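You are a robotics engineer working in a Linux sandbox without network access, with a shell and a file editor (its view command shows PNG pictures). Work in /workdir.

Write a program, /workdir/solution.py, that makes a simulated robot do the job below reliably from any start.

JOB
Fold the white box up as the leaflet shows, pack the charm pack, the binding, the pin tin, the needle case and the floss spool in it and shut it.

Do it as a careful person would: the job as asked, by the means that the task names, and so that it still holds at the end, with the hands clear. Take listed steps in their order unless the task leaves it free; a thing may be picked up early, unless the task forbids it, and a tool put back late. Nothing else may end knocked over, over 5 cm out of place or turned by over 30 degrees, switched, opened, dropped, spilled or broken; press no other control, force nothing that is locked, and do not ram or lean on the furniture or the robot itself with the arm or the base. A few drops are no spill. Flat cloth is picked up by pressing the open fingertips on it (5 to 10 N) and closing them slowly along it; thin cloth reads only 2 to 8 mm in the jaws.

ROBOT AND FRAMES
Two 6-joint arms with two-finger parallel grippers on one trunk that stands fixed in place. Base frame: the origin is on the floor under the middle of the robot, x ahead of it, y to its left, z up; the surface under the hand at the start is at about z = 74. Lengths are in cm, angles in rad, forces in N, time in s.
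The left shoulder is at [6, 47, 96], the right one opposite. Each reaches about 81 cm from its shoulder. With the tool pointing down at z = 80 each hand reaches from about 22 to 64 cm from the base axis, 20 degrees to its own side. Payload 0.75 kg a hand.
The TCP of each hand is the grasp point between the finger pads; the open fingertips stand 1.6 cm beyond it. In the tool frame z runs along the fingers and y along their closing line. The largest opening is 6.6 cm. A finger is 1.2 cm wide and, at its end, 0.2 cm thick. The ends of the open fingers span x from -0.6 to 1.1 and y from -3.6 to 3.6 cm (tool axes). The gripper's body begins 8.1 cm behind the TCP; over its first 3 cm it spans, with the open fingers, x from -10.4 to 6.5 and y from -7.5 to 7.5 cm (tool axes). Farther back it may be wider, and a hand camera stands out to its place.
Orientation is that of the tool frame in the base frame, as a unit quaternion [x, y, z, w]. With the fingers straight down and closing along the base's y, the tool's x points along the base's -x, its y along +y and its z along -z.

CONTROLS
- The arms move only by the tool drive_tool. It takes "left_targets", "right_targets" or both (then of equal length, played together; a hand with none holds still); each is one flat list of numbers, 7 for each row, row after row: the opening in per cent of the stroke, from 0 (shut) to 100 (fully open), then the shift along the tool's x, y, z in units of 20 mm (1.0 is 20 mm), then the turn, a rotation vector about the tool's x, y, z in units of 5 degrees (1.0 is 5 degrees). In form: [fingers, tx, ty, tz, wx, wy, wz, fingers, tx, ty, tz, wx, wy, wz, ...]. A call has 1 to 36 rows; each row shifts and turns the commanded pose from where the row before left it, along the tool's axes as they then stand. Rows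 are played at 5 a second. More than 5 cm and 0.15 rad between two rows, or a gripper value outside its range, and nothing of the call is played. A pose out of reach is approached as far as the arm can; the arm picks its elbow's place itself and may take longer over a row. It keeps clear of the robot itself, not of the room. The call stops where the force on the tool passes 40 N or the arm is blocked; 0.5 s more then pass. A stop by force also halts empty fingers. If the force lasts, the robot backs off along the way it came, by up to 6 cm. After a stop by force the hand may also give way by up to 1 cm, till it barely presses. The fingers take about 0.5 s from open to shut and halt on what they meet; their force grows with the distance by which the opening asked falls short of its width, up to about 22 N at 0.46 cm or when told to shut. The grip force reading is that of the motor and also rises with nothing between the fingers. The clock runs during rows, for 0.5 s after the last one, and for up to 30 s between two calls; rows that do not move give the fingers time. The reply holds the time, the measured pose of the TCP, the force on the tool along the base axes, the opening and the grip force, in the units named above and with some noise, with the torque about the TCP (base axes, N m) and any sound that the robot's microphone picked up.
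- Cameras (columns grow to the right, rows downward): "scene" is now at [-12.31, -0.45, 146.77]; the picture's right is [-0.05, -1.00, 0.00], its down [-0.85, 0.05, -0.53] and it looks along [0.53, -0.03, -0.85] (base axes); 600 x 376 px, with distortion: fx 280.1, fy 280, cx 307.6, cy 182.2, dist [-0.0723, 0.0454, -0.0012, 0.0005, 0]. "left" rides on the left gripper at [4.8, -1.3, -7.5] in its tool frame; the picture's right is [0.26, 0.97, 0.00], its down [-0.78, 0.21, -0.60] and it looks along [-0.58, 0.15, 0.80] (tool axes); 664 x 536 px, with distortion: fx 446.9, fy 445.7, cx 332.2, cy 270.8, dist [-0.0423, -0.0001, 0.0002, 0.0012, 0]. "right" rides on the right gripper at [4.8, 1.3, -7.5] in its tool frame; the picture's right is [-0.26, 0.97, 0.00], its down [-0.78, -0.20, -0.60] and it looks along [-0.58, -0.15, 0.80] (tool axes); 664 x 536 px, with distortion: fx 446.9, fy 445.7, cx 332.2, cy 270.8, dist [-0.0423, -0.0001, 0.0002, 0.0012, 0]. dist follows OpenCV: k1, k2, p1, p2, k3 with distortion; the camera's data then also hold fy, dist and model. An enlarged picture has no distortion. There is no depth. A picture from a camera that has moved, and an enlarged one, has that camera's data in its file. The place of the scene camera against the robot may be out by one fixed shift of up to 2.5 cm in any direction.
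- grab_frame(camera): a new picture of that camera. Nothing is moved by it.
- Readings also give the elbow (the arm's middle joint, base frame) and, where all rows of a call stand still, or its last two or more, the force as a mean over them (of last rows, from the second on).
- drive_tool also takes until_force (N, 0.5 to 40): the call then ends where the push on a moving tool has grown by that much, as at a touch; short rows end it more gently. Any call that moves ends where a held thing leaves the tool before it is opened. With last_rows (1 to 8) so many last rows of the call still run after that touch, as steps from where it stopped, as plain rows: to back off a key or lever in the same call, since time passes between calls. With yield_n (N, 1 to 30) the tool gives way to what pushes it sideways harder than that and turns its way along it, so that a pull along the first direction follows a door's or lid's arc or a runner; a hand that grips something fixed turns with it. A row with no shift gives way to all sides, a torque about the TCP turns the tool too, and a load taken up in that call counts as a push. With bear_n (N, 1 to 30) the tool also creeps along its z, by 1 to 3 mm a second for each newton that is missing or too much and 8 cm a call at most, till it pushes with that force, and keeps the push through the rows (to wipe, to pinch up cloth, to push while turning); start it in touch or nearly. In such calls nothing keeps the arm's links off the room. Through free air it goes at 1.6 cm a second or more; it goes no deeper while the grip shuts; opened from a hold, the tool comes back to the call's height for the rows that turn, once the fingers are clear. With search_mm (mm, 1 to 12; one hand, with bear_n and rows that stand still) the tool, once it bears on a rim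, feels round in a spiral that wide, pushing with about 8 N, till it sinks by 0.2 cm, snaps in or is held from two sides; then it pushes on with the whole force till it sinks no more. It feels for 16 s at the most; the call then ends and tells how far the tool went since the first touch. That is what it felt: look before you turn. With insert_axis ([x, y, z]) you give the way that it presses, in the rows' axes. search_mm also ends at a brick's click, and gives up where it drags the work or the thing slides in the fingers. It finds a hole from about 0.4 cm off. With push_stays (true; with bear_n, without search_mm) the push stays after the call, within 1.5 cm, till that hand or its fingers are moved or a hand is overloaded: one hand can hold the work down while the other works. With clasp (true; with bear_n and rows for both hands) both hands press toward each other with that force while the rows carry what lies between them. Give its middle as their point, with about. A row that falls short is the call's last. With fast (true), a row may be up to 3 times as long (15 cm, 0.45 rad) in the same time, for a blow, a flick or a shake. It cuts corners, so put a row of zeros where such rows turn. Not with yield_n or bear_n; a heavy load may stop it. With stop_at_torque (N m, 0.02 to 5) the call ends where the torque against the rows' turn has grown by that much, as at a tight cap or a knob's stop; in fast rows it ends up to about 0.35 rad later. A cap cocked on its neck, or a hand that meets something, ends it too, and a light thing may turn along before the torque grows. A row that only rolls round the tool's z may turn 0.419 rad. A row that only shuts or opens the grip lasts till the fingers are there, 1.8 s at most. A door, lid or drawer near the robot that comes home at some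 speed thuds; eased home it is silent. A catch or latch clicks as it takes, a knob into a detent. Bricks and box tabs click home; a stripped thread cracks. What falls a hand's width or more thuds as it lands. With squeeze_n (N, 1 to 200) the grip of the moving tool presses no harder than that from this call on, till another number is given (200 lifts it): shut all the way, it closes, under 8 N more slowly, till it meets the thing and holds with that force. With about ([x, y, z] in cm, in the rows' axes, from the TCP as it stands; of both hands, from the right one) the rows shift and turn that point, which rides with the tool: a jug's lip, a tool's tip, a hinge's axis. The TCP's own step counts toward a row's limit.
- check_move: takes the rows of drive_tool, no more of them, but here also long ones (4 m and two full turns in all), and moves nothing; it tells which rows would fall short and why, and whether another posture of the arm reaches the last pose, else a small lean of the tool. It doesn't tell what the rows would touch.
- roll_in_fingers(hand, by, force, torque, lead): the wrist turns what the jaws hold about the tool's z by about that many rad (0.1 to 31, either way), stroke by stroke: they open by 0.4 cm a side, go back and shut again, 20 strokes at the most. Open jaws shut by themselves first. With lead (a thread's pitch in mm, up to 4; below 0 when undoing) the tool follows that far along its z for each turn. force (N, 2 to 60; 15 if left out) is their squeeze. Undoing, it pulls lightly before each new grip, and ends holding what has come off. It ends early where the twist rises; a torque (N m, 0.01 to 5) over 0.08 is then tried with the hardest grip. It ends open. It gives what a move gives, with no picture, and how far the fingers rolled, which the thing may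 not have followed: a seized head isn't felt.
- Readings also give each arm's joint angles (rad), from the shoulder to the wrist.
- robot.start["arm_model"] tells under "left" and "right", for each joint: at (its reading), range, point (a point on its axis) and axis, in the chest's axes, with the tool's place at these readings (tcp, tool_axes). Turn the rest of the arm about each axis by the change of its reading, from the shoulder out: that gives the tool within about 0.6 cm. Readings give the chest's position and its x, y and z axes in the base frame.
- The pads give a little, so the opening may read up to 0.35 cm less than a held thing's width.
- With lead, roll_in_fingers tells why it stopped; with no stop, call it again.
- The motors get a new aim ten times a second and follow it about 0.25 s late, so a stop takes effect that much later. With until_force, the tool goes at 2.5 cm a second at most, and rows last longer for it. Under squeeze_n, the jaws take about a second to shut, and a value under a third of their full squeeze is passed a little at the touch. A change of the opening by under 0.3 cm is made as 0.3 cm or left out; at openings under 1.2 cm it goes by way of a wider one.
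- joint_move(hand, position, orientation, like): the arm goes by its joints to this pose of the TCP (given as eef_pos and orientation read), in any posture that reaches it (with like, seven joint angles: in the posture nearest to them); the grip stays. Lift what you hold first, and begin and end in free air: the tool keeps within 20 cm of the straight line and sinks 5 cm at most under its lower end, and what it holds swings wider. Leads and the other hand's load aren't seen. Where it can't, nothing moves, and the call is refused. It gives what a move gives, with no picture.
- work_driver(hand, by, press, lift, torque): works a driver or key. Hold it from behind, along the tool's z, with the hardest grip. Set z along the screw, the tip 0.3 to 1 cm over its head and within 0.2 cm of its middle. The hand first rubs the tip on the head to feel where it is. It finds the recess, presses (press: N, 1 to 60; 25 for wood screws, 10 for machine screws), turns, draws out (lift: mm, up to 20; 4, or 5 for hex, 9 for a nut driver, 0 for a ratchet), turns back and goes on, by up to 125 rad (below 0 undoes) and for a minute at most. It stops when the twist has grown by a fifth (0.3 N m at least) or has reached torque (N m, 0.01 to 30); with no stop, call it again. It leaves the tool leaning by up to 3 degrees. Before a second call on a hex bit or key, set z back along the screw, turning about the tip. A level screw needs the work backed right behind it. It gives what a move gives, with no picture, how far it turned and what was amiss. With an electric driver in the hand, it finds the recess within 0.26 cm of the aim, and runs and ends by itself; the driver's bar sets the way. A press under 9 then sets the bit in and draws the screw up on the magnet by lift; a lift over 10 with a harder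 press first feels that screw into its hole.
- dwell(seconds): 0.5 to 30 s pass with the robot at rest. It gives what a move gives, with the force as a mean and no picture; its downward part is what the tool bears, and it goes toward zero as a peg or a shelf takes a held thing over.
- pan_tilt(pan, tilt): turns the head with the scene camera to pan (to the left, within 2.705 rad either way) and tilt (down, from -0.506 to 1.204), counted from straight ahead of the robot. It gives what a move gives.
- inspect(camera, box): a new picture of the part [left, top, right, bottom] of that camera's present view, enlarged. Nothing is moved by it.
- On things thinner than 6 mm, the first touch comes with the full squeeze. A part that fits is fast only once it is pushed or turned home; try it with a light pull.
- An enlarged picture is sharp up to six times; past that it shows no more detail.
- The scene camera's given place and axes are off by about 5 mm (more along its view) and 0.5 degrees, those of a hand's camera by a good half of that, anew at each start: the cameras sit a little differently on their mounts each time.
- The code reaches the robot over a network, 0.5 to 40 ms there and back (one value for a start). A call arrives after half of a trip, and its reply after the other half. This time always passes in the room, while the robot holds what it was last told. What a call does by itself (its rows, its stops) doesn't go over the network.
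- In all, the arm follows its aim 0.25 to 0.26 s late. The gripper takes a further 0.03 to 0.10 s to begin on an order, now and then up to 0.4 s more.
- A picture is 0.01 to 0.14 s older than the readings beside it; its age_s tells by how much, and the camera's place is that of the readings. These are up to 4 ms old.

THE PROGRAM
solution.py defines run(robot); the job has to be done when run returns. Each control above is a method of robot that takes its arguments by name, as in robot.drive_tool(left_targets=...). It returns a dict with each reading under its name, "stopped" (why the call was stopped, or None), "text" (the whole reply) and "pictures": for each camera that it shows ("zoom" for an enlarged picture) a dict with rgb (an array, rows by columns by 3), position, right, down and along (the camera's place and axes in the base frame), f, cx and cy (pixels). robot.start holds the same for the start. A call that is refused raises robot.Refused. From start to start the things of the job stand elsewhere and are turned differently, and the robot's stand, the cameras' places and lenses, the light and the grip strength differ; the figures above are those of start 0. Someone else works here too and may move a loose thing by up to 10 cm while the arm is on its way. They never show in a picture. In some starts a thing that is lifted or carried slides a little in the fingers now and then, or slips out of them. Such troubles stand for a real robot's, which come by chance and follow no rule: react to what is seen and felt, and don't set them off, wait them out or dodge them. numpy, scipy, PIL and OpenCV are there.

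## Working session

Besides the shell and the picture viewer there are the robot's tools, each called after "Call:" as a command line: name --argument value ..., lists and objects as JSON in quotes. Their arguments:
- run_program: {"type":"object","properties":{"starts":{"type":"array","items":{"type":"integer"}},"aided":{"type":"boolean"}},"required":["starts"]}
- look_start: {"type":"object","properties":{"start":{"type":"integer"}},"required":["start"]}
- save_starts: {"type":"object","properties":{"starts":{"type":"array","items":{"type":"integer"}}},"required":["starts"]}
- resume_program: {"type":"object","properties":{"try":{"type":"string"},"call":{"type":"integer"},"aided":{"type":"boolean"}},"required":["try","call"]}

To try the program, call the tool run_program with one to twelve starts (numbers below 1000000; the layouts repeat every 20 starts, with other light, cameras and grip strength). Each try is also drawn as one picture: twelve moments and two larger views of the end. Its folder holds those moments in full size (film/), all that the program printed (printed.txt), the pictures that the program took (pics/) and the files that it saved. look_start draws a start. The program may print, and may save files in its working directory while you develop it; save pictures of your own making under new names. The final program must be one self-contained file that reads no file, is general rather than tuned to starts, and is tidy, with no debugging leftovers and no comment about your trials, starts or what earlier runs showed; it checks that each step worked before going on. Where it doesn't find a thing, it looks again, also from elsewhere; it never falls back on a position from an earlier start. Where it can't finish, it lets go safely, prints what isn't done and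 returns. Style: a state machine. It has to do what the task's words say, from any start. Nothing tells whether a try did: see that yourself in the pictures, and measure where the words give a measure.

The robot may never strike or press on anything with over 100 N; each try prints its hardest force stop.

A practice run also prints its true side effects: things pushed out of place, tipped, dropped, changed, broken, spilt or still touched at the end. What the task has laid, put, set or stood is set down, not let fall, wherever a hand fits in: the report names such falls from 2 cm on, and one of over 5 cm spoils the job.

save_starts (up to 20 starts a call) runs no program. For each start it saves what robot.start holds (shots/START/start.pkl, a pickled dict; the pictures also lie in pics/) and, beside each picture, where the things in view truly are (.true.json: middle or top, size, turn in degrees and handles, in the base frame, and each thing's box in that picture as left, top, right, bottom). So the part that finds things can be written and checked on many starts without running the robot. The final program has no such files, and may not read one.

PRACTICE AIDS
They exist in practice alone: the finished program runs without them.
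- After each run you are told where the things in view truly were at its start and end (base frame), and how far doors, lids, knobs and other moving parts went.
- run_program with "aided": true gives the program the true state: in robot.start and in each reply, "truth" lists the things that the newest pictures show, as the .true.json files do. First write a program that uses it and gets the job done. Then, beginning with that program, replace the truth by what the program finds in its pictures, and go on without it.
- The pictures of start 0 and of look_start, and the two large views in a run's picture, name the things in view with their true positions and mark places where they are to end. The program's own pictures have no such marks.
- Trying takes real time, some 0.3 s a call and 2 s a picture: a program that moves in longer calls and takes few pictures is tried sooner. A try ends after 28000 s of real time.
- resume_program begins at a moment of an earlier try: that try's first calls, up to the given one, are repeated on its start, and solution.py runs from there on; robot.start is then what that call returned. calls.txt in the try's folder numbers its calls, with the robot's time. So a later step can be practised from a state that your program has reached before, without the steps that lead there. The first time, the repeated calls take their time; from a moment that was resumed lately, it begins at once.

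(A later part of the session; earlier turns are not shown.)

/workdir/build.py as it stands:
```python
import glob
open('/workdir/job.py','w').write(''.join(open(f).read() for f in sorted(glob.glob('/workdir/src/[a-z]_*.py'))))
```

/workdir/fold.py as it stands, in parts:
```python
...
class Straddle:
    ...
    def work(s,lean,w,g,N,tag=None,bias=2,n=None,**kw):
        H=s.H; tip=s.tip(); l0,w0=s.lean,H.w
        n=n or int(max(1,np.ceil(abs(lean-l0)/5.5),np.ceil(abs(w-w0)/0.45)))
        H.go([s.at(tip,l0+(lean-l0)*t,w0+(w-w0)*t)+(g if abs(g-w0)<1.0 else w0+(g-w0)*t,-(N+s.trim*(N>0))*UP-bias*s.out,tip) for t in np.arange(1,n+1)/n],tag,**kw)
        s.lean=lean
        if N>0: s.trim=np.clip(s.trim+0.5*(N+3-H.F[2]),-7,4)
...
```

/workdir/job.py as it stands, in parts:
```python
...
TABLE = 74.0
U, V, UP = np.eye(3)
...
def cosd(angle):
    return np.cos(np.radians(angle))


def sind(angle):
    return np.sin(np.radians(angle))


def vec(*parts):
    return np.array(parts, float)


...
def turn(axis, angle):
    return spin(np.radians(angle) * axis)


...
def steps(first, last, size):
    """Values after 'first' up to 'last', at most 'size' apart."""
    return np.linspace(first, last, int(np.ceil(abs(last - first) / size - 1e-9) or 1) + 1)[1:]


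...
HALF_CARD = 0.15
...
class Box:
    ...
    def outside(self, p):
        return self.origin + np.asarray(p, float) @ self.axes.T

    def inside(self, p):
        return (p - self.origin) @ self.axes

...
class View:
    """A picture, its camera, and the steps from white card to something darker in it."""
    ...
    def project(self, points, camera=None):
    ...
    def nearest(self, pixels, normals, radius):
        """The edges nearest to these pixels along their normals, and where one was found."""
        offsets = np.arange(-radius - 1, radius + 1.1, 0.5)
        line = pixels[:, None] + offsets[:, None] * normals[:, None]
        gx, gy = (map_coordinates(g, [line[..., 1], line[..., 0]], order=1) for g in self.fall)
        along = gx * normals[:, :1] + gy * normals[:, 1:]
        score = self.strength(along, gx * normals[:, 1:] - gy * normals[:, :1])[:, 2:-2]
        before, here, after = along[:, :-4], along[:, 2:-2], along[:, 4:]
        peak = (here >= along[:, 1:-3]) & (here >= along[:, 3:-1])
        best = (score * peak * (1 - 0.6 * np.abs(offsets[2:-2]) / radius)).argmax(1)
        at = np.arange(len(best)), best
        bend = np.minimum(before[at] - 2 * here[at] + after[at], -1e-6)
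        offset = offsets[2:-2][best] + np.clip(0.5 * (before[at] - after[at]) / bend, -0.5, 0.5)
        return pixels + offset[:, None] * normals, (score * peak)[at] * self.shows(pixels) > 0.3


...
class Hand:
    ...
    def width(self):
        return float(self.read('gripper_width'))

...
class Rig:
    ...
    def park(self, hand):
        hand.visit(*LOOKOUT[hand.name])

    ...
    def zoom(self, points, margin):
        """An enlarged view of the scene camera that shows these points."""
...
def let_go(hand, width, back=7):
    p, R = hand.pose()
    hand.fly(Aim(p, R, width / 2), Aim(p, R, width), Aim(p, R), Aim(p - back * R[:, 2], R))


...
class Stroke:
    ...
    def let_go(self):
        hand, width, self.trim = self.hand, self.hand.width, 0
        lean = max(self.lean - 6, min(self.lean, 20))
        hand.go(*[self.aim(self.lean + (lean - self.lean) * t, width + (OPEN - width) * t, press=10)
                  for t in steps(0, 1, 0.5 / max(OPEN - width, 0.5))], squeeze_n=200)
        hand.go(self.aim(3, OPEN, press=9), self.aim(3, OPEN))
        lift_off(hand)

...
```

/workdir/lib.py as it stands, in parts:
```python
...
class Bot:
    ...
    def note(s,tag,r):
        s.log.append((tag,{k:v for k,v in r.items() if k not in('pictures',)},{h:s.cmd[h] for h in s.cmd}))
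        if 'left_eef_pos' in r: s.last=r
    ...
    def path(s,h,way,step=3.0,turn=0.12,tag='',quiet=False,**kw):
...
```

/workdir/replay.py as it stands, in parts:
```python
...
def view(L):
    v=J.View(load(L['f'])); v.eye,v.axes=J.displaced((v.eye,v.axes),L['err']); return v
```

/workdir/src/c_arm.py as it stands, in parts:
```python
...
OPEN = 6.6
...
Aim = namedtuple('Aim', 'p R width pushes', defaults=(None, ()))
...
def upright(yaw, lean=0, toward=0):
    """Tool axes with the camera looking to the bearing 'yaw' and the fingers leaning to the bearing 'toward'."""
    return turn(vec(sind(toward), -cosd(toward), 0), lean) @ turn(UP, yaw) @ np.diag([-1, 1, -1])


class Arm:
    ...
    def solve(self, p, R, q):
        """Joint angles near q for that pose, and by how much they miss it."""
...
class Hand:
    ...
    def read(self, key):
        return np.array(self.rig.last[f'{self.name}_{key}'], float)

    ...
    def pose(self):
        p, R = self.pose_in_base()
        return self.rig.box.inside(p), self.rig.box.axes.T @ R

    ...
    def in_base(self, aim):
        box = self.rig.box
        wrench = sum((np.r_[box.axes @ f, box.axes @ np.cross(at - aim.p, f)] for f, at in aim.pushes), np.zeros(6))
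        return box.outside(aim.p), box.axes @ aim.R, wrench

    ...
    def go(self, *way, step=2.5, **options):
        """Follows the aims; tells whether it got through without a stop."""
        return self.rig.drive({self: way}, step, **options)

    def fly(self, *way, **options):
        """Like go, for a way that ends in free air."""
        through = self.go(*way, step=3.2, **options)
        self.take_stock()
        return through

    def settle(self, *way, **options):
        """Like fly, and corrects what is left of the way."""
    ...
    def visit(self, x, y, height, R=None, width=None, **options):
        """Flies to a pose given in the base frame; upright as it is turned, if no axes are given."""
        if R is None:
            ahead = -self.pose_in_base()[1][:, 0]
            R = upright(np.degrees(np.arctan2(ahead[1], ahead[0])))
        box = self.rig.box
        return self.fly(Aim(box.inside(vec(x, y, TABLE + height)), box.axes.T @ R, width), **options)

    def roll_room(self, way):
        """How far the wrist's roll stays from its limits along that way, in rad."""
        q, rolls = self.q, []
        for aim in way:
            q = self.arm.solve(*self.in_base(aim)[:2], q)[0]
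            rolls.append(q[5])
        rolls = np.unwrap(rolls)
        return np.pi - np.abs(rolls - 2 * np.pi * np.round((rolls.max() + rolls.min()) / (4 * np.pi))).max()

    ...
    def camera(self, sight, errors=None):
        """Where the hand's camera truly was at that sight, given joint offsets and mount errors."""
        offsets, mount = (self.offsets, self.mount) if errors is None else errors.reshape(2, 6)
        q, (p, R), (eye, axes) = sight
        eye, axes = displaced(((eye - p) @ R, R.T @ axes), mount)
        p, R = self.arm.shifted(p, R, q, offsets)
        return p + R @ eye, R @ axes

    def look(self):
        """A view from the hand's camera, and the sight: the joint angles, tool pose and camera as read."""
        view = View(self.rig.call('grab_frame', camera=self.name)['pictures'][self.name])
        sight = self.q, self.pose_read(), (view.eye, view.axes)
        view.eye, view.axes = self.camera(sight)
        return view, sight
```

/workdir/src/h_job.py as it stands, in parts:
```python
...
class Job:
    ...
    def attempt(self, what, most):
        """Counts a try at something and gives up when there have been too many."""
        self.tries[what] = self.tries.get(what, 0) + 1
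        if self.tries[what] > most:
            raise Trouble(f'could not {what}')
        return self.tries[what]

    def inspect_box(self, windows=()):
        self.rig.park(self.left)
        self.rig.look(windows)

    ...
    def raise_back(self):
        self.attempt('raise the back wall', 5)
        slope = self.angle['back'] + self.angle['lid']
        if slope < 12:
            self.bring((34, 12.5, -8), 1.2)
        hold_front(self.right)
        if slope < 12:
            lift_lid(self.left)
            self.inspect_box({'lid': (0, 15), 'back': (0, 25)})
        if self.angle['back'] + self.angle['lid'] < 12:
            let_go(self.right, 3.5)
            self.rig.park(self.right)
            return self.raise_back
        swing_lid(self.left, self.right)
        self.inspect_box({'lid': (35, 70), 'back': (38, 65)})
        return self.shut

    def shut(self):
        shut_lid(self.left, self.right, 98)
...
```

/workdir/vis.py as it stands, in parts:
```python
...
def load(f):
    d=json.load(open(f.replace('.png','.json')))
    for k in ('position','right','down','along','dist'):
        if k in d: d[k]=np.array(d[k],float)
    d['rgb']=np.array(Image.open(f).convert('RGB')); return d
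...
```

View /workdir/v/wide.png

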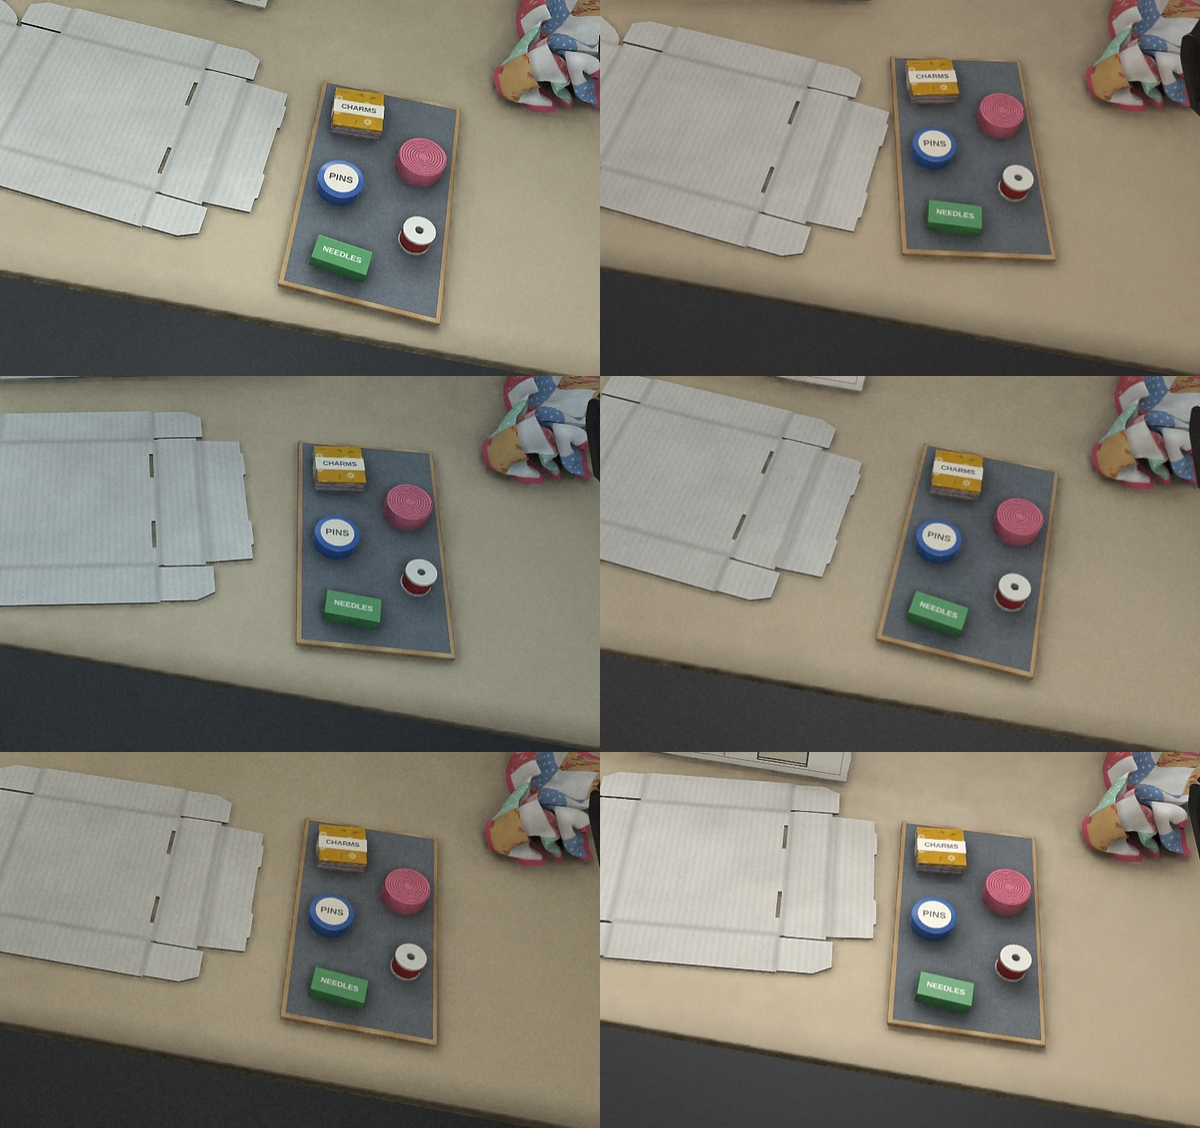

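```bash
cd /workdir && cat > t_it.py <<'EOF'
import pickle,glob,cv2,numpy as np
rows=[]
for f in sorted(glob.glob('runs/077_*/items.pkl')):
    out,T=pickle.load(open(f,'rb'))
    rows.append(np.hstack([cv2.resize(o[1],(266,214),interpolation=cv2.INTER_AREA) for o in out if o[0].startswith('hand')]))
cv2.imwrite('v/hand.png',np.vstack(rows)[...,::-1])
EOF
python3 t_it.py
```

```text
(no output)
```

View /workdir/v/hand.png

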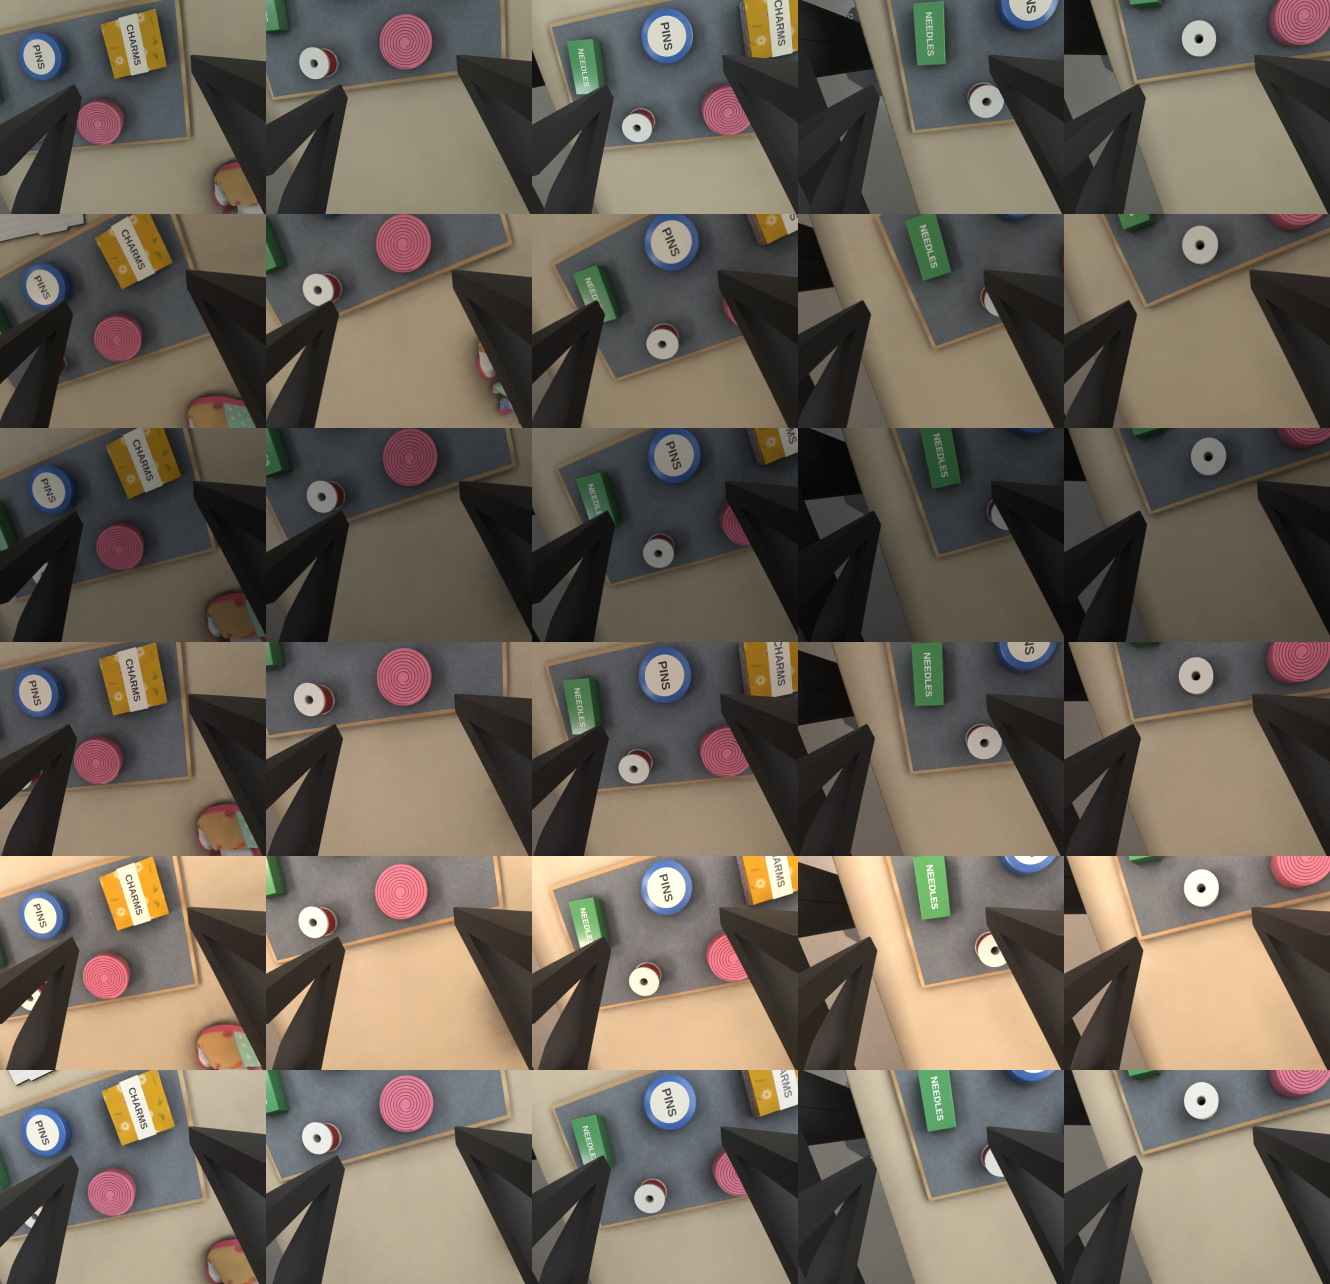

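```bash
cd /workdir && cat > t_it.py <<'EOF'
import pickle,glob,cv2,numpy as np, job as J
from job import *
np.set_printoptions(precision=2,suppress=True,linewidth=200)
def mk(o):
    tag,rgb,eye,axes,focal,centre,dist=o
    return View(dict(rgb=rgb,position=eye,right=axes[:,0],down=axes[:,1],along=axes[:,2],f=focal[0],fy=focal[1],cx=centre[0],cy=centre[1],dist=dist))
def load():
    for f in sorted(glob.glob('runs/077_*/items.pkl')):
        out,T=pickle.load(open(f,'rb')); yield f[9:-10],{o[0]:mk(o) for o in out},T
if __name__=='__main__':
  res={}
  for run,views,T in load():
    for cam in ('zoom','hand'):
        def col(n,pts):
            v=views[cam+' '+n]; c=np.array(T[n]['centre']); c[2]=T[n]['foot_top_z'][1]
            px=v.project(c+np.array(pts)).astype(int); px=np.clip(px,0,v.size-1)
            return np.median(cv2.blur(v.rgb,(3,3))[px[:,1],px[:,0]],0)
        ring=lambda r,z=0:[(r*cosd(a),r*sind(a),z) for a in range(0,360,20)]
        C={'orange':col('charm pack',[(s*2,y,0) for s in (-1,1) for y in np.linspace(-2,2,9)]),'pink':col('binding',ring(1.2)),'blue':col('pin tin',ring(2.1)),'green':col('needle case',[(s*0.9,y,0) for s in (-1,1) for y in np.linspace(-2,2,9)]),
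           'white':col('floss spool',ring(1)),'board':col('pin tin',ring(4,-1.9)),'table':col('floss spool',[(x,-6.5,-3.2) for x in (-1,0,1)]),'rim':col('binding',[(0,0,0)])*0+1}
        v=views['zoom floss spool']
        C['red']=col('floss spool',[(-1.4*cosd(a),1.4*sind(a),-1.4) for a in range(0,40,5)])
        for k,c in C.items():
            if k!='rim' and (k,cam)!=('red','hand'): res.setdefault((k,cam),[]).append(c)
  for k,v in sorted(res.items()):
    v=np.array(v); L=np.log(v+4); print(k,' '.join(f'{int(c.max())}:({l[0]-l[1]:.2f},{l[2]-l[1]:.2f})' for c,l in zip(v,L)))
EOF
python3 t_it.py
```

```text
('blue', 'hand') 166:(-0.32,0.38) 114:(-0.18,0.46) 82:(-0.15,0.42) 132:(-0.31,0.41) 187:(-0.24,0.33) 170:(-0.27,0.49)
('blue', 'zoom') 175:(-0.36,0.42) 140:(-0.33,0.42) 140:(-0.31,0.49) 143:(-0.34,0.42) 130:(-0.37,0.42) 163:(-0.22,0.43)
('board', 'hand') 100:(-0.09,0.01) 79:(-0.03,0.02) 63:(-0.12,0.09) 80:(-0.02,0.03) 132:(0.05,-0.05) 117:(-0.06,0.06)
('board', 'zoom') 108:(-0.11,0.04) 93:(-0.04,0.02) 98:(-0.14,0.09) 91:(-0.06,0.05) 83:(-0.07,0.02) 112:(-0.06,0.04)
('green', 'hand') 138:(-0.58,-0.43) 112:(-0.59,-0.52) 61:(-0.42,-0.25) 120:(-0.56,-0.50) 190:(-0.50,-0.54) 120:(-0.38,-0.26)
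('green', 'zoom') 162:(-0.55,-0.40) 123:(-0.43,-0.36) 105:(-0.58,-0.36) 141:(-0.48,-0.36) 129:(-0.48,-0.39) 159:(-0.35,-0.28)
('orange', 'hand') 154:(0.25,-1.26) 140:(0.32,-1.37) 109:(0.29,-0.72) 159:(0.33,-1.30) 252:(0.38,-1.34) 216:(0.27,-1.04)
('orange', 'zoom') 176:(0.25,-1.20) 165:(0.31,-1.21) 144:(0.20,-1.01) 161:(0.27,-1.24) 156:(0.28,-1.27) 195:(0.29,-1.26)
('pink', 'hand') 172:(0.54,0.17) 172:(0.60,0.13) 104:(0.61,0.19) 188:(0.63,0.16) 253:(0.59,0.08) 217:(0.55,0.17)
('pink', 'zoom') 178:(0.55,0.18) 161:(0.60,0.15) 144:(0.51,0.21) 162:(0.56,0.16) 151:(0.58,0.13) 201:(0.56,0.14)
('red', 'zoom') 87:(0.97,0.01) 94:(0.12,-0.07) 81:(-0.08,0.04) 82:(1.07,-0.02) 79:(1.09,-0.06) 82:(0.12,-0.05)
('table', 'hand') 161:(0.05,-0.15) 148:(0.10,-0.20) 100:(0.08,-0.15) 163:(0.12,-0.17) 244:(0.17,-0.24) 196:(0.07,-0.14)
('table', 'zoom') 177:(0.05,-0.14) 158:(0.09,-0.19) 143:(0.01,-0.12) 162:(0.08,-0.17) 149:(0.09,-0.18) 187:(0.09,-0.16)
('white', 'hand') 204:(-0.02,-0.03) 175:(0.03,-0.07) 60:(-0.02,-0.01) 194:(0.05,-0.07) 255:(0.00,-0.04) 229:(-0.00,-0.02)
('white', 'zoom') 228:(-0.03,-0.03) 171:(0.03,-0.06) 104:(0.01,0.00) 198:(0.00,-0.05) 179:(0.00,-0.06) 182:(0.01,-0.05)
```

```bash
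cd /workdir && cat > src/g_pack.py <<'EOF'


# ---------------------------------------------------------------- the things to pack

# Logarithms of red over green and of blue over green.
COLOURS = {'grey': (-0.04, 0.02), 'beige': (0.09, -0.17), 'wood': (0.2, -0.45), 'orange': (0.29, -1.1),
           'pink': (0.6, 0.16), 'red': (1.0, 0), 'blue': (-0.28, 0.42), 'green': (-0.5, -0.4)}

# A way that a thing may lie: the colour at the rim of its top, whether its sides have that colour too, its width
# between the fingers, its length (none if it is round) and its height.
Shape = namedtuple('Shape', 'colour sides width length height')
# 'level' is the height at which the sight line to the patch of its colour meets its axis, 'patch' the area of
# that patch, and 'spot' its place in the box.
Thing = namedtuple('Thing', 'colour level patch spot shapes')
THINGS = {
    'charm pack': Thing('orange', 1.8, 18, (-3.6, 3.0), [Shape('orange', False, 5.5, 5.5, 1.8)]),
    'binding': Thing('pink', 1.1, 22, (3.7, 2.8), [Shape('pink', True, 5.0, None, 2.2)]),
    'pin tin': Thing('blue', 0.3, 13, (-4.4, -3.5), [Shape('blue', True, 4.9, None, 1.9)]),
    'needle case': Thing('green', 0.85, 18, (5.3, -3.6), [Shape('green', True, 2.8, 5.6, 1.7)]),
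    'floss spool': Thing('red', -0.6, 3, (0.8, -4.3), [Shape('white', False, 3.1, None, 2.4),
                                                       Shape('red', False, 2.7, 2.0, 1.6)]),
}


def colour_map(view, colour):
    """A picture that is higher by 1 where that colour shows than around it."""
    level = np.log(cv2.GaussianBlur(view.rgb.astype(np.float32), (0, 0), 1) + 4)
    if colour == 'white':
        return level[..., 2] / 0.3
    tint = level[..., ::2] - level[..., 1:2]
    nearest = np.argmin([((tint - np.float32(own)) ** 2).sum(2) for own in COLOURS.values()], 0)
    return ((nearest == list(COLOURS).index(colour)) & (level.max(2) > 3.4)).astype(np.float32)


def sample(picture, view, points):
    pixels = view.project(points)
    return map_coordinates(picture, [pixels[..., 1], pixels[..., 0]], order=1, mode='nearest')


def spot_thing(thing, view, low, high):
    """The place between these corners where a patch of the thing's colour shows best, and its share of the
    area that it should have."""
    cell, shape = 0.25, thing.shapes[0]
    points = np.stack(np.meshgrid(*(np.arange(a, b, cell) for a, b in zip(low, high)), TABLE + 0.5 + thing.level), -1)
    plan = sample(colour_map(view, thing.colour), view, points[:, :, 0])
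    radius = np.hypot(*np.mgrid[-24:25, -24:25]) * cell - max(shape.width, shape.length or 0) / 2
    area = cv2.filter2D(plan, -1, np.interp(radius, [-2, 0.7, 1.3, 2.2, 2.8], [1.1, 0.9, -1, -1, 0])) * cell ** 2
    best = np.unravel_index(area.argmax(), area.shape)
    return points[best][0, :2], area[best] / thing.patch


def shape_rim(shape):
    """Points round the shape, and the directions outward there."""
    if shape.length is None:
        out = np.array([(cosd(a), sind(a), 0) for a in range(0, 360, 9)])
        return out * shape.width / 2, out
    out = np.repeat([U, V, -U, -V], 10, 0)
    along = np.cross(UP, out) * np.tile(np.linspace(-0.85, 0.85, 10), 4)[:, None]
    return (out + along) * [shape.width / 2, shape.length / 2, 0], out


def fit_shape(shape, view, near):
    """How well the shape shows near that place, the middle of its foot and the bearing of its width."""
    picture, (rim, out) = colour_map(view, shape.colour), shape_rim(shape)
    best = 0, vec(*near, TABLE + 0.6), 0
    for reach, step, rise, swing, margins in ((3.5, 0.35, 0, 90, [0.35]), (0.4, 0.08, 0.8, 10, [0.06, 0.2])):
        _, foot, bearing = best
        grid, best = np.arange(-reach, reach + step / 2, step), (0, foot, bearing)
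        feet = foot + np.stack(np.meshgrid(grid, grid, np.arange(-rise, rise + 0.1, 0.2)), -1).reshape(-1, 1, 3)
        for yaw in np.linspace(-swing, swing, 21) + bearing if shape.length else [0]:
            R = turn(UP, yaw)
            side_shows = shape.sides & (((view.eye - foot - rim @ R.T) * (out @ R.T)).sum(1) > 0)
            edge = feet + rim @ R.T + shape.height * ~side_shows[:, None] * UP
            score = np.mean([np.clip(sample(picture, view, edge - m * out @ R.T)
                                     - sample(picture, view, edge + m * out @ R.T), 0, 1) for m in margins], (0, 2))
            if score.max() > best[0]:
                best = score.max(), feet[score > score.max() - 0.02, 0].mean(0), yaw
    return best
EOF
python3 build.py && cat > t_it2.py <<'EOF'
from t_it import *
import time
for run,views,T in load():
    s=run; 
    for n,th in THINGS.items():
        c=np.array(T[n]['centre']); t=time.time()
        p,a=spot_thing(th,views['wide'],(22,-32),(62,24)); t1=time.time()-t
        fits=[fit_shape(sh,views['hand '+n],p) for sh in th.shapes]
        sc,foot,yaw=fits[0]
        print(run,n[:5],(p-c[:2]).round(1),f'{a:.2f} | {sc:.2f}',(foot-[*c[:2],74.8]).round(2),f"{(yaw-T[n]['yaw']+45)%90-45:.0f}" if th.shapes[0].length else '',[round(f[0],2) for f in fits[1:]],f'{t1:.1f} {time.time()-t:.1f}s')
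EOF
python3 t_it2.py
```

```text
start14 charm [ 0.4 -0.3] 0.81 | 0.75 [-0.03 -0.7  -1.  ] 0 [] 0.1 0.5s
start14 bindi [ 0.5 -0.2] 1.25 | 0.97 [ 0.05 -0.6  -0.2 ]  [] 0.1 0.1s
start14 pin t [ 0.9 -0.3] 1.00 | 1.00 [ 0.12 -0.38 -0.2 ]  [] 0.1 0.2s
start14 needl [0.5 0. ] 1.16 | 0.98 [ 0.15 -0.26  0.2 ] -1 [] 0.1 0.5s
start14 floss [ 0.2 -0.2] 0.57 | 1.00 [ 0.05 -0.42  0.49]  [0] 0.1 0.5s
start2 charm [0.6 0.6] 0.79 | 0.68 [ 0.44  0.25 -0.6 ] 2 [] 0.1 0.4s
start2 bindi [1.1 0.6] 1.30 | 0.94 [0.57 0.24 0.  ]  [] 0.1 0.2s
start2 pin t [1.4 0.3] 0.98 | 0.87 [ 0.57  0.31 -0.1 ]  [] 0.1 0.2s
start2 needl [0.7 0.2] 1.15 | 0.90 [0.51 0.23 0.2 ] 1 [] 0.1 0.4s
start2 floss [1.  0.4] 0.70 | 1.00 [0.63 0.23 0.43]  [0] 0.1 0.4s
start35 charm [0.9 0.7] 0.73 | 0.68 [ 0.81  0.35 -0.8 ] 1 [] 0.1 0.5s
start35 bindi [1.1 0.6] 1.26 | 0.95 [0.8  0.27 0.  ]  [] 0.1 0.1s
start35 pin t [1.6 0.5] 1.17 | 0.89 [0.82 0.33 0.1 ]  [] 0.1 0.1s
start35 needl [0.9 0.4] 1.20 | 0.74 [0.79 0.34 0.5 ] 0 [] 0.1 0.4s
start35 floss [1.1 0.6] 0.58 | 1.00 [0.88 0.21 0.49]  [0] 0.1 0.4s
start50 charm [0.2 0.2] 0.77 | 0.75 [ 0.02  0.03 -0.6 ] 1 [] 0.1 0.4s
start50 bindi [0.7 0.1] 1.28 | 1.00 [ 0.08 -0.02  0.  ]  [] 0.1 0.1s
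start50 pin t [0.9 0. ] 1.02 | 1.00 [ 0.01  0.   -0.1 ]  [] 0.1 0.1s
start50 needl [0.5 0.2] 1.13 | 0.84 [0.01 0.   0.  ] 0 [] 0.1 0.4s
start50 floss [0.5 0.1] 0.55 | 1.00 [ 0.11 -0.02  0.47]  [0] 0.1 0.4s
start6 charm [0.3 0.2] 0.80 | 0.76 [ 0.22 -0.1  -0.8 ] 1 [] 0.1 0.4s
start6 bindi [0.6 0.2] 1.28 | 1.00 [ 0.4 -0.1  0. ]  [] 0.1 0.1s
start6 pin t [1.  0.2] 0.98 | 0.92 [ 0.19  0.08 -0.4 ]  [] 0.1 0.1s
start6 needl [0.3 0.2] 1.16 | 0.80 [0.22 0.07 0.1 ] 0 [] 0.1 0.4s
start6 floss [0.4 0.2] 0.62 | 1.00 [0.37 0.06 0.52]  [0] 0.1 0.4s
start77 charm [0.7 0.4] 0.80 | 0.73 [ 0.7  -0.07 -0.8 ] 1 [] 0.1 0.4s
start77 bindi [0.9 0.4] 1.27 | 1.00 [ 0.8   0.05 -0.2 ]  [] 0.1 0.1s
start77 pin t [1.5 0.5] 0.95 | 1.00 [ 0.67  0.15 -0.2 ]  [] 0.1 0.1s
start77 needl [0.6 0.3] 1.03 | 0.75 [0.76 0.4  0.4 ] 0 [] 0.1 0.4s
start77 floss [0.6 0.4] 0.62 | 1.00 [0.87 0.1  0.47]  [0] 0.1 0.4s
```

```bash
cd /workdir && python3 - <<'EOF'
s=open('src/g_pack.py').read()
s=s.replace("Thing('orange', 1.8, 18, (-3.6, 3.0), [Shape('orange', False, 5.5, 5.5, 1.8)])","Thing('orange', 1.8, 14, (-3.6, 2.8), [Shape('orange', False, 5.25, 5.25, 1.8)])")
s=s.replace("Thing('pink', 1.1, 22, (3.7, 2.8)","Thing('pink', 1.4, 28, (3.7, 2.6)")
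s=s.replace("Thing('blue', 0.3, 13,","Thing('blue', 1.1, 13,")
s=s.replace("Thing('green', 0.85, 18,","Thing('green', 0.8, 21,")
s=s.replace("Thing('red', -0.6, 3, (0.8, -4.3), [Shape('white', False, 3.1, None, 2.4),\n                                                       Shape","Thing('red', -0.3, 1.8, (0.8, -4.3), [Shape('white', False, 3.2, None, 2.4),\n                                                         Shape")
s=s.replace("order=1, mode='nearest')","order=1)")
s+='''

def find_things(rig):
    """The places of the things; what the scene camera does not show is sought with the right hand's."""
    low, high, places = (22, -32), (62, 24), {}

    def views():
        yield rig.zoom(np.array([(x, y, TABLE) for x in (low[0], high[0]) for y in (low[1], high[1])]), 0)
        for x, y, yaw in ((36, 3, 0), (36, -12, 0), (42, 0, -90)):
            rig.right.visit(x, y, 23, upright(yaw, 10, 60))
            yield rig.right.look()[0]

    for view in views():
        for name in THINGS.keys() - places.keys():
            place, share = spot_thing(THINGS[name], view, low, high)
            if share > 0.4:
                places[name] = place
        if len(places) == len(THINGS):
            break
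    return places


def leaning(hand, p, yaw, lean):
    """The pose at p with the hand turned to that bearing and leaning at least that much toward its camera."""
    for lean in steps(lean - 2, 44, 2):
        if hand.reaches(Aim(p + 1.5 * V + 7 * UP, upright(yaw, lean, yaw + 180))):
            break
    return Aim(p, upright(yaw, lean, yaw + 180)), lean


def pick_up(hand, thing, near, others):
    """Looks at the thing from close by and takes it. Gives its shape, the lean of the hand and the offset from
    the fingertips to its foot in the tool's axes, or nothing if that did not work."""
    box = hand.rig.box
    lean = leaning(hand, vec(*thing.spot, 1), -90, 8)[1]
    above, _ = leaning(hand, box.inside(vec(*near, TABLE + 1.5)), -90, 18)
    hand.fly(Aim(above.p - 9 * above.R[:, 2] + 2 * above.R[:, 0], above.R, OPEN), squeeze_n=200)
    view = hand.look()[0]
    (score, foot, bearing), shape = max(((fit_shape(shape, view, near), shape) for shape in thing.shapes),
                                        key=lambda fit: fit[0][0])
    hand.rig.note(f'score {score:.2f} foot {foot.round(2)} bearing {bearing:.0f} lean {lean:.0f}')
    if score < 0.45:
        return None
    foot = box.inside(foot)
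    foot[2] = np.clip(foot[2], 0, 0.8)
    width = min(shape.width + 2, OPEN)

    def awkward(yaw):
        tips = foot + np.outer([-0.5, 0.5], width * upright(yaw)[:, 1])
        room = min([np.linalg.norm(box.outside(tips)[:, :2] - other, axis=1).min() for other in others] + [4.2])
        return abs(yaw + 90) / 90 - 2 * room + 9 * (yaw + box.place[2] < -108)

    stride = 15 if shape.length is None else 90 if shape.length == shape.width else 180
    first = 0 if shape.length is None else (bearing - box.place[2] - 90) % stride
    yaw = min(np.arange(first - 180, 90, stride), key=awkward)
    R = upright(yaw, lean, yaw + 180)
    p = foot + 0.65 * UP + 0.25 * upright(yaw)[:, 0]
    hand.settle(Aim(p + 3.2 * UP, R, width))
    hand.go(Aim(p, R), step=0.8)
    if hand.pose()[0][2] < p[2] + 0.6 and hand.go(Aim(p, R, shape.width), *[Aim(p, R, 0)] * 4):
        if abs(hand.width - shape.width) < 0.7:
            p, R = hand.pose()
            return shape, lean, (foot - p) @ R * [1, 0, 1]
    let_go(hand, width, back=8)
    return None


def put_in(hand, spot, shape, lean, offset):
    """Carries what the hand holds over the wall and sets it down at its spot."""
    start, R = hand.pose(), upright(-90, lean, 90)
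    p = vec(*spot, 2 * HALF_CARD + 0.1) - R @ offset
    over = 6 * UP
    if (hand.go(Aim(start[0] + UP, start[1]), Aim(start[0] * [1, 1, 0] + p * UP + over, start[1]), step=1.2)
            and hand.settle(Aim(p + over, R)) and hand.settle(Aim(p + 2.6 * UP, R))):
        hand.go(Aim(p, R), step=0.7)
    let_go(hand, min(hand.width + 0.9, OPEN), back=7)
'''
open('src/g_pack.py','w').write(s)
s=open('src/c_arm.py').read()
s=s.replace('''    def roll_room(self, way):''','''    def reaches(self, aim):
        return self.arm.solve(*self.in_base(aim)[:2], self.q)[1] < 0.05

    def roll_room(self, way):''')
open('src/c_arm.py','w').write(s)
s=open('src/h_job.py').read()
s=s.replace('''        return self.shut

''','''        return self.pack

    def pack(self):
        self.rig.park(self.right)
        self.inspect_box()
        places = find_things(self.rig)
        self.rig.note(' '.join(f"{n[:5]}{self.rig.box.inside(vec(*p, 0))[:2].round(1)}" for n, p in places.items()))
        for name, thing in THINGS.items():
            if name not in places:
                self.attempt(f'find the {name}', 3)
                return self.pack
            if np.linalg.norm(self.rig.box.inside(vec(*places[name], TABLE))[:2] - thing.spot) > 1.8:
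                self.attempt(f'pack the {name}', 6)
                hold = pick_up(self.right, thing, places.pop(name), places.values())
                if hold:
                    put_in(self.right, thing.spot, *hold)
                return self.pack
        return self.shut

''',1)
open('src/h_job.py','w').write(s)
EOF
python3 build.py; cat fake.py; python3 t_it2.py | head -12
```

```text
"""Kinematic dry run: no physics, no vision."""
import os, sys, pickle, numpy as np
from scipy.spatial.transform import Rotation as Rot
import dev, job as J
class Fake:
    def __init__(s,start=0):
        s.start=pickle.load(open(f'/workdir/shots/{start}/start.pkl','rb')); s.r=dict(s.start); s.r['text']=''; s.r.pop('pictures'); s.t=0
        s.arm={h:J.Arm(s.start['arm_model'][h],np.array([0,0,96.])) for h in ('left','right')}
        s.cmd={h:(np.array(s.start[h+'_eef_pos']),Rot.from_quat(s.start[h+'_orientation']).as_matrix()) for h in s.arm}
        s.q={h:s.arm[h].home.copy() for h in s.arm}; s.trace=[]
    def drive_tool(s,**kw):
        n=max(len(kw.get(h+'_targets',[]))//7 for h in s.arm); s.t+=n*0.2+0.5; assert 1<=n<=36
        for i in range(n):
          for h in s.arm:
            if h+'_targets' not in kw: continue
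            row=np.array(kw[h+'_targets'][7*i:7*i+7]); p,R=s.cmd[h]
            assert 0<=row[0]<=100 and np.linalg.norm(row[1:4])*2<=5 and np.radians(np.linalg.norm(row[4:])*5)<=0.15,row
            p=p+R@row[1:4]*2; R=R@J.spin(np.radians(row[4:]*5)); s.cmd[h]=p,R
            q,e=dev.solve0(s.arm[h],p+1.6*R[:,2],R,s.q[h]); s.q[h]=q; t,R,_=s.arm[h].forward(q)
            s.r.update({h+'_eef_pos':t-1.6*R[:,2],h+'_orientation':Rot.from_matrix(R).as_quat(),h+'_gripper_width':round(row[0]*.066,2),h+'_joint angles':np.insert(q,2,0),h+'_contact_force':[0,0,15*(t[2]<75.5)],h+'_moment':[0,0,0]})
          s.trace.append((dev.D.n,{h:s.arm[h].forward(s.q[h])[:2] for h in s.arm}))
        return dict(s.r,stopped=None)
    def dwell(s,seconds): s.t+=seconds; return dict(s.r,stopped=None)
NEXT={'front':50,'inner':15}
J.Rig.zoom=lambda *a:None
def look(self,windows=()):
    self.worked|=set(dict(windows))
    for c,(a,b) in dict(windows).items():
        x=self.box.angle[c]
        self.box.angle[c]=NEXT.get(c) or ((a+b)/2 if c in ('back','lid') else 0) or (-20 if b<10 else 86 if 'ear' in c else 17 if x<8 else 37 if x<30 else 66 if x<55 else 90)
def find(self,pan):
    self.box=J.Box(PLACE); self.scene=J.View(self.robot.start['pictures']['scene'])
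    for h in (self.left,self.right):
        for p in J.SIGHTS[h.name]: h.visit(*p)
        self.park(h)
    return True
J.Rig.look=look; J.Rig.find_blank=find; J.Rig.calibrate=lambda s:True
roll=J.roll_inner_wall; J.roll_inner_wall=lambda h:roll(h) or True
PLACE=(43,22,-6)
if __name__=='__main__':
    os.makedirs('/tmp/fake',exist_ok=True); os.chdir('/tmp/fake'); f=Fake(); dev.run(f); print('sim time',f.t)
    os.system("grep -A1 'IK miss' log.txt | cut -c1-150 | head -40; grep -A14 Traceback log.txt")
start14 charm [ 0.4 -0.3] 1.02 | 0.75 [ 0.05 -0.79  0.  ] 0 [] 0.1 0.4s
start14 bindi [ 0.2 -0.2] 0.98 | 0.97 [-0.  -0.6 -0.2]  [] 0.1 0.2s
start14 pin t [ 0.4 -0.1] 0.99 | 1.00 [ 0.13 -0.4  -0.2 ]  [] 0.1 0.1s
start14 needl [0.5 0. ] 0.99 | 0.98 [ 0.15 -0.26  0.2 ] -1 [] 0.1 0.4s
start14 floss [0.  0.1] 0.88 | 1.00 [ 0.02 -0.36  0.  ]  [0] 0.1 0.4s
start2 charm [0.9 0.6] 0.99 | 0.68 [0.5  0.17 0.2 ] 2 [] 0.1 0.4s
start2 bindi [0.6 0.6] 1.01 | 0.99 [0.61 0.24 0.1 ]  [] 0.1 0.1s
start2 pin t [0.9 0.6] 0.99 | 0.93 [ 0.58  0.33 -0.2 ]  [] 0.1 0.1s
start2 needl [0.7 0.2] 0.99 | 0.94 [0.51 0.25 0.1 ] 1 [] 0.1 0.4s
start2 floss [0.7 0.4] 1.21 | 1.00 [0.63 0.26 0.16]  [0] 0.1 0.4s
start35 charm [0.9 0.7] 0.92 | 0.68 [0.85 0.24 0.  ] 1 [] 0.1 0.4s
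start35 bindi [0.9 0.9] 0.98 | 1.00 [0.78 0.27 0.  ]  [] 0.1 0.1s
```

```bash
cd /workdir && cat > solution.py <<'EOF'
import sys; sys.path.insert(0,'/workdir')
import dev
def run(robot): dev.run(robot,first='pack',until='shut')
EOF
ls runs | grep 075; cat last.sh
```

```text
075_start1
#!/bin/bash
ls -d /workdir/runs/* | tail -1 | sed 's/.*runs.\([0-9]*\)_.*/\1/'
```

Call:
resume_program --try "runs/075_start1" --call 636 --aided true

```text
start 1: the program ran to its end; ended at 1251 s after 94 calls; force stops 0; side effects: none; picture: runs/078_start1/film.png
truly, at the start (base frame, cm): white box middle [42.2, 22.7, 74.1], turned -7.0 degrees; charm pack middle [52.3, -8.2, 75.7], turned -91.0 degrees; white box inside top [42.3, 22.9, 74.3], turned -7.0 degrees; binding middle [46.7, -15.3, 75.9], turned -95.0 degrees; pin tin middle [42.4, -6.9, 75.7], turned -95.0 degrees; needle case middle [33.3, -7.7, 75.6], turned -101.0 degrees; floss spool middle [37.2, -15.0, 76.0], turned -95.0 degrees; kit box parts board middle [43.0, -11.0, 74.4], turned -95.0 degrees; white box left front ear middle [29.3, 11.9, 74.1], turned to -0.0 degrees (shut 90.0, open 0.0); white box left side middle [30.8, 24.1, 74.1], turned to 0.0 degrees (shut 90.0, open 0.0); white box front wall middle [40.8, 10.7, 74.1], turned to -0.0 degrees (shut 90.0, open 0.0); white box wall top middle [40.5, 8.0, 74.1], turned to -0.0 degrees (shut 90.0, open 0.0); white box inner wall middle [40.2, 5.3, 74.1], turned to 0.0 degrees (shut 90.0, open 0.0); white box left back ear middle [32.2, 36.0, 74.1], turned to 0.0 degrees (shut 90.0, open 0.0); white box right front ear middle [52.3, 9.2, 74.1], turned to -0.0 degrees (shut 90.0, open 0.0); white box right side middle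 [53.7, 21.3, 74.1], turned to 0.0 degrees (shut 90.0, open 0.0)
truly, at the end (base frame, cm): white box middle [33.8, 13.6, 74.1], turned -8.0 degrees; charm pack middle [30.6, 17.7, 75.2], turned -99.0 degrees; white box inside top [33.9, 13.8, 74.3], turned -8.0 degrees; binding middle [37.9, 16.2, 75.4], turned -94.0 degrees; pin tin middle [28.9, 11.5, 75.2], turned -95.0 degrees; needle case middle [38.7, 10.1, 75.1], turned -98.0 degrees; floss spool middle [33.8, 9.6, 75.5], turned -96.0 degrees; white box lid flap middle [35.1, 22.6, 96.3], turned to 79.4 degrees (shut 90.0, open 0.0); white box lid middle [35.4, 25.4, 87.0], turned to 44.7 degrees (shut 90.0, open 0.0); white box left lid wing middle [26.9, 24.6, 87.1], turned to 99.3 degrees (shut 90.0, open 0.0); white box right lid wing middle [43.7, 22.3, 87.1], turned to 93.8 degrees (shut 90.0, open 0.0); white box back wall middle [35.3, 24.7, 76.0], turned to 50.5 degrees (shut 90.0, open 0.0); white box left back ear middle [28.7, 23.8, 76.6], turned to 86.8 degrees (shut 90.0, open 0.0); white box right back ear middle [41.5, 22.1, 76.6], turned to 86.8 degrees (shut 90.0, open 0.0); kit box parts board middle [43.0, -11.0, 74.4], turned -95.0 degrees; white box left side middle [24.8, 14.8, 76.6], turned to 89.7 degrees (shut 90.0, open 0.0)
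truly, parts that move: white box left front ear turns from 90 (shut) to 0 (open) degrees: -0 at the start, -0 to 89.6 on the way, 89.6 at the end; white box left side turns from 90 (shut) to 0 (open) degrees: 0 at the start, 0 to 89.7 on the way, 89.7 at the end; white box front wall turns from 90 (shut) to 0 (open) degrees: -0 at the start, -0 to 89.5 on the way, 89.5 at the end; white box wall top turns from 90 (shut) to 0 (open) degrees: -0 at the start, -0 to 81.3 on the way, 81.3 at the end; white box inner wall turns from 90 (shut) to 0 (open) degrees: 0 at the start, 0 to 97.8 on the way, 97.8 at the end; white box left back ear turns from 90 (shut) to 0 (open) degrees: 0 at the start, 0 to 86.8 on the way, 86.8 at the end; white box right front ear turns from 90 (shut) to 0 (open) degrees: -0 at the start, -0 to -0 on the way, -0 at the end; white box right side turns from 90 (shut) to 0 (open) degrees: 0 at the start, 0 to 89.8 on the way, 89.7 at the end
resumed (np.float64(0.0), -75, '075_start1', 636)
shut 730 [33.8 13.6 -8. ] LF=90 Ls=90 Fw=90 Wt=81 Iw=98 LB=87 RF=90 Rs=90 Bw=50 LW=99 Lid=45 RB=87 RW=94 Tk=79
```

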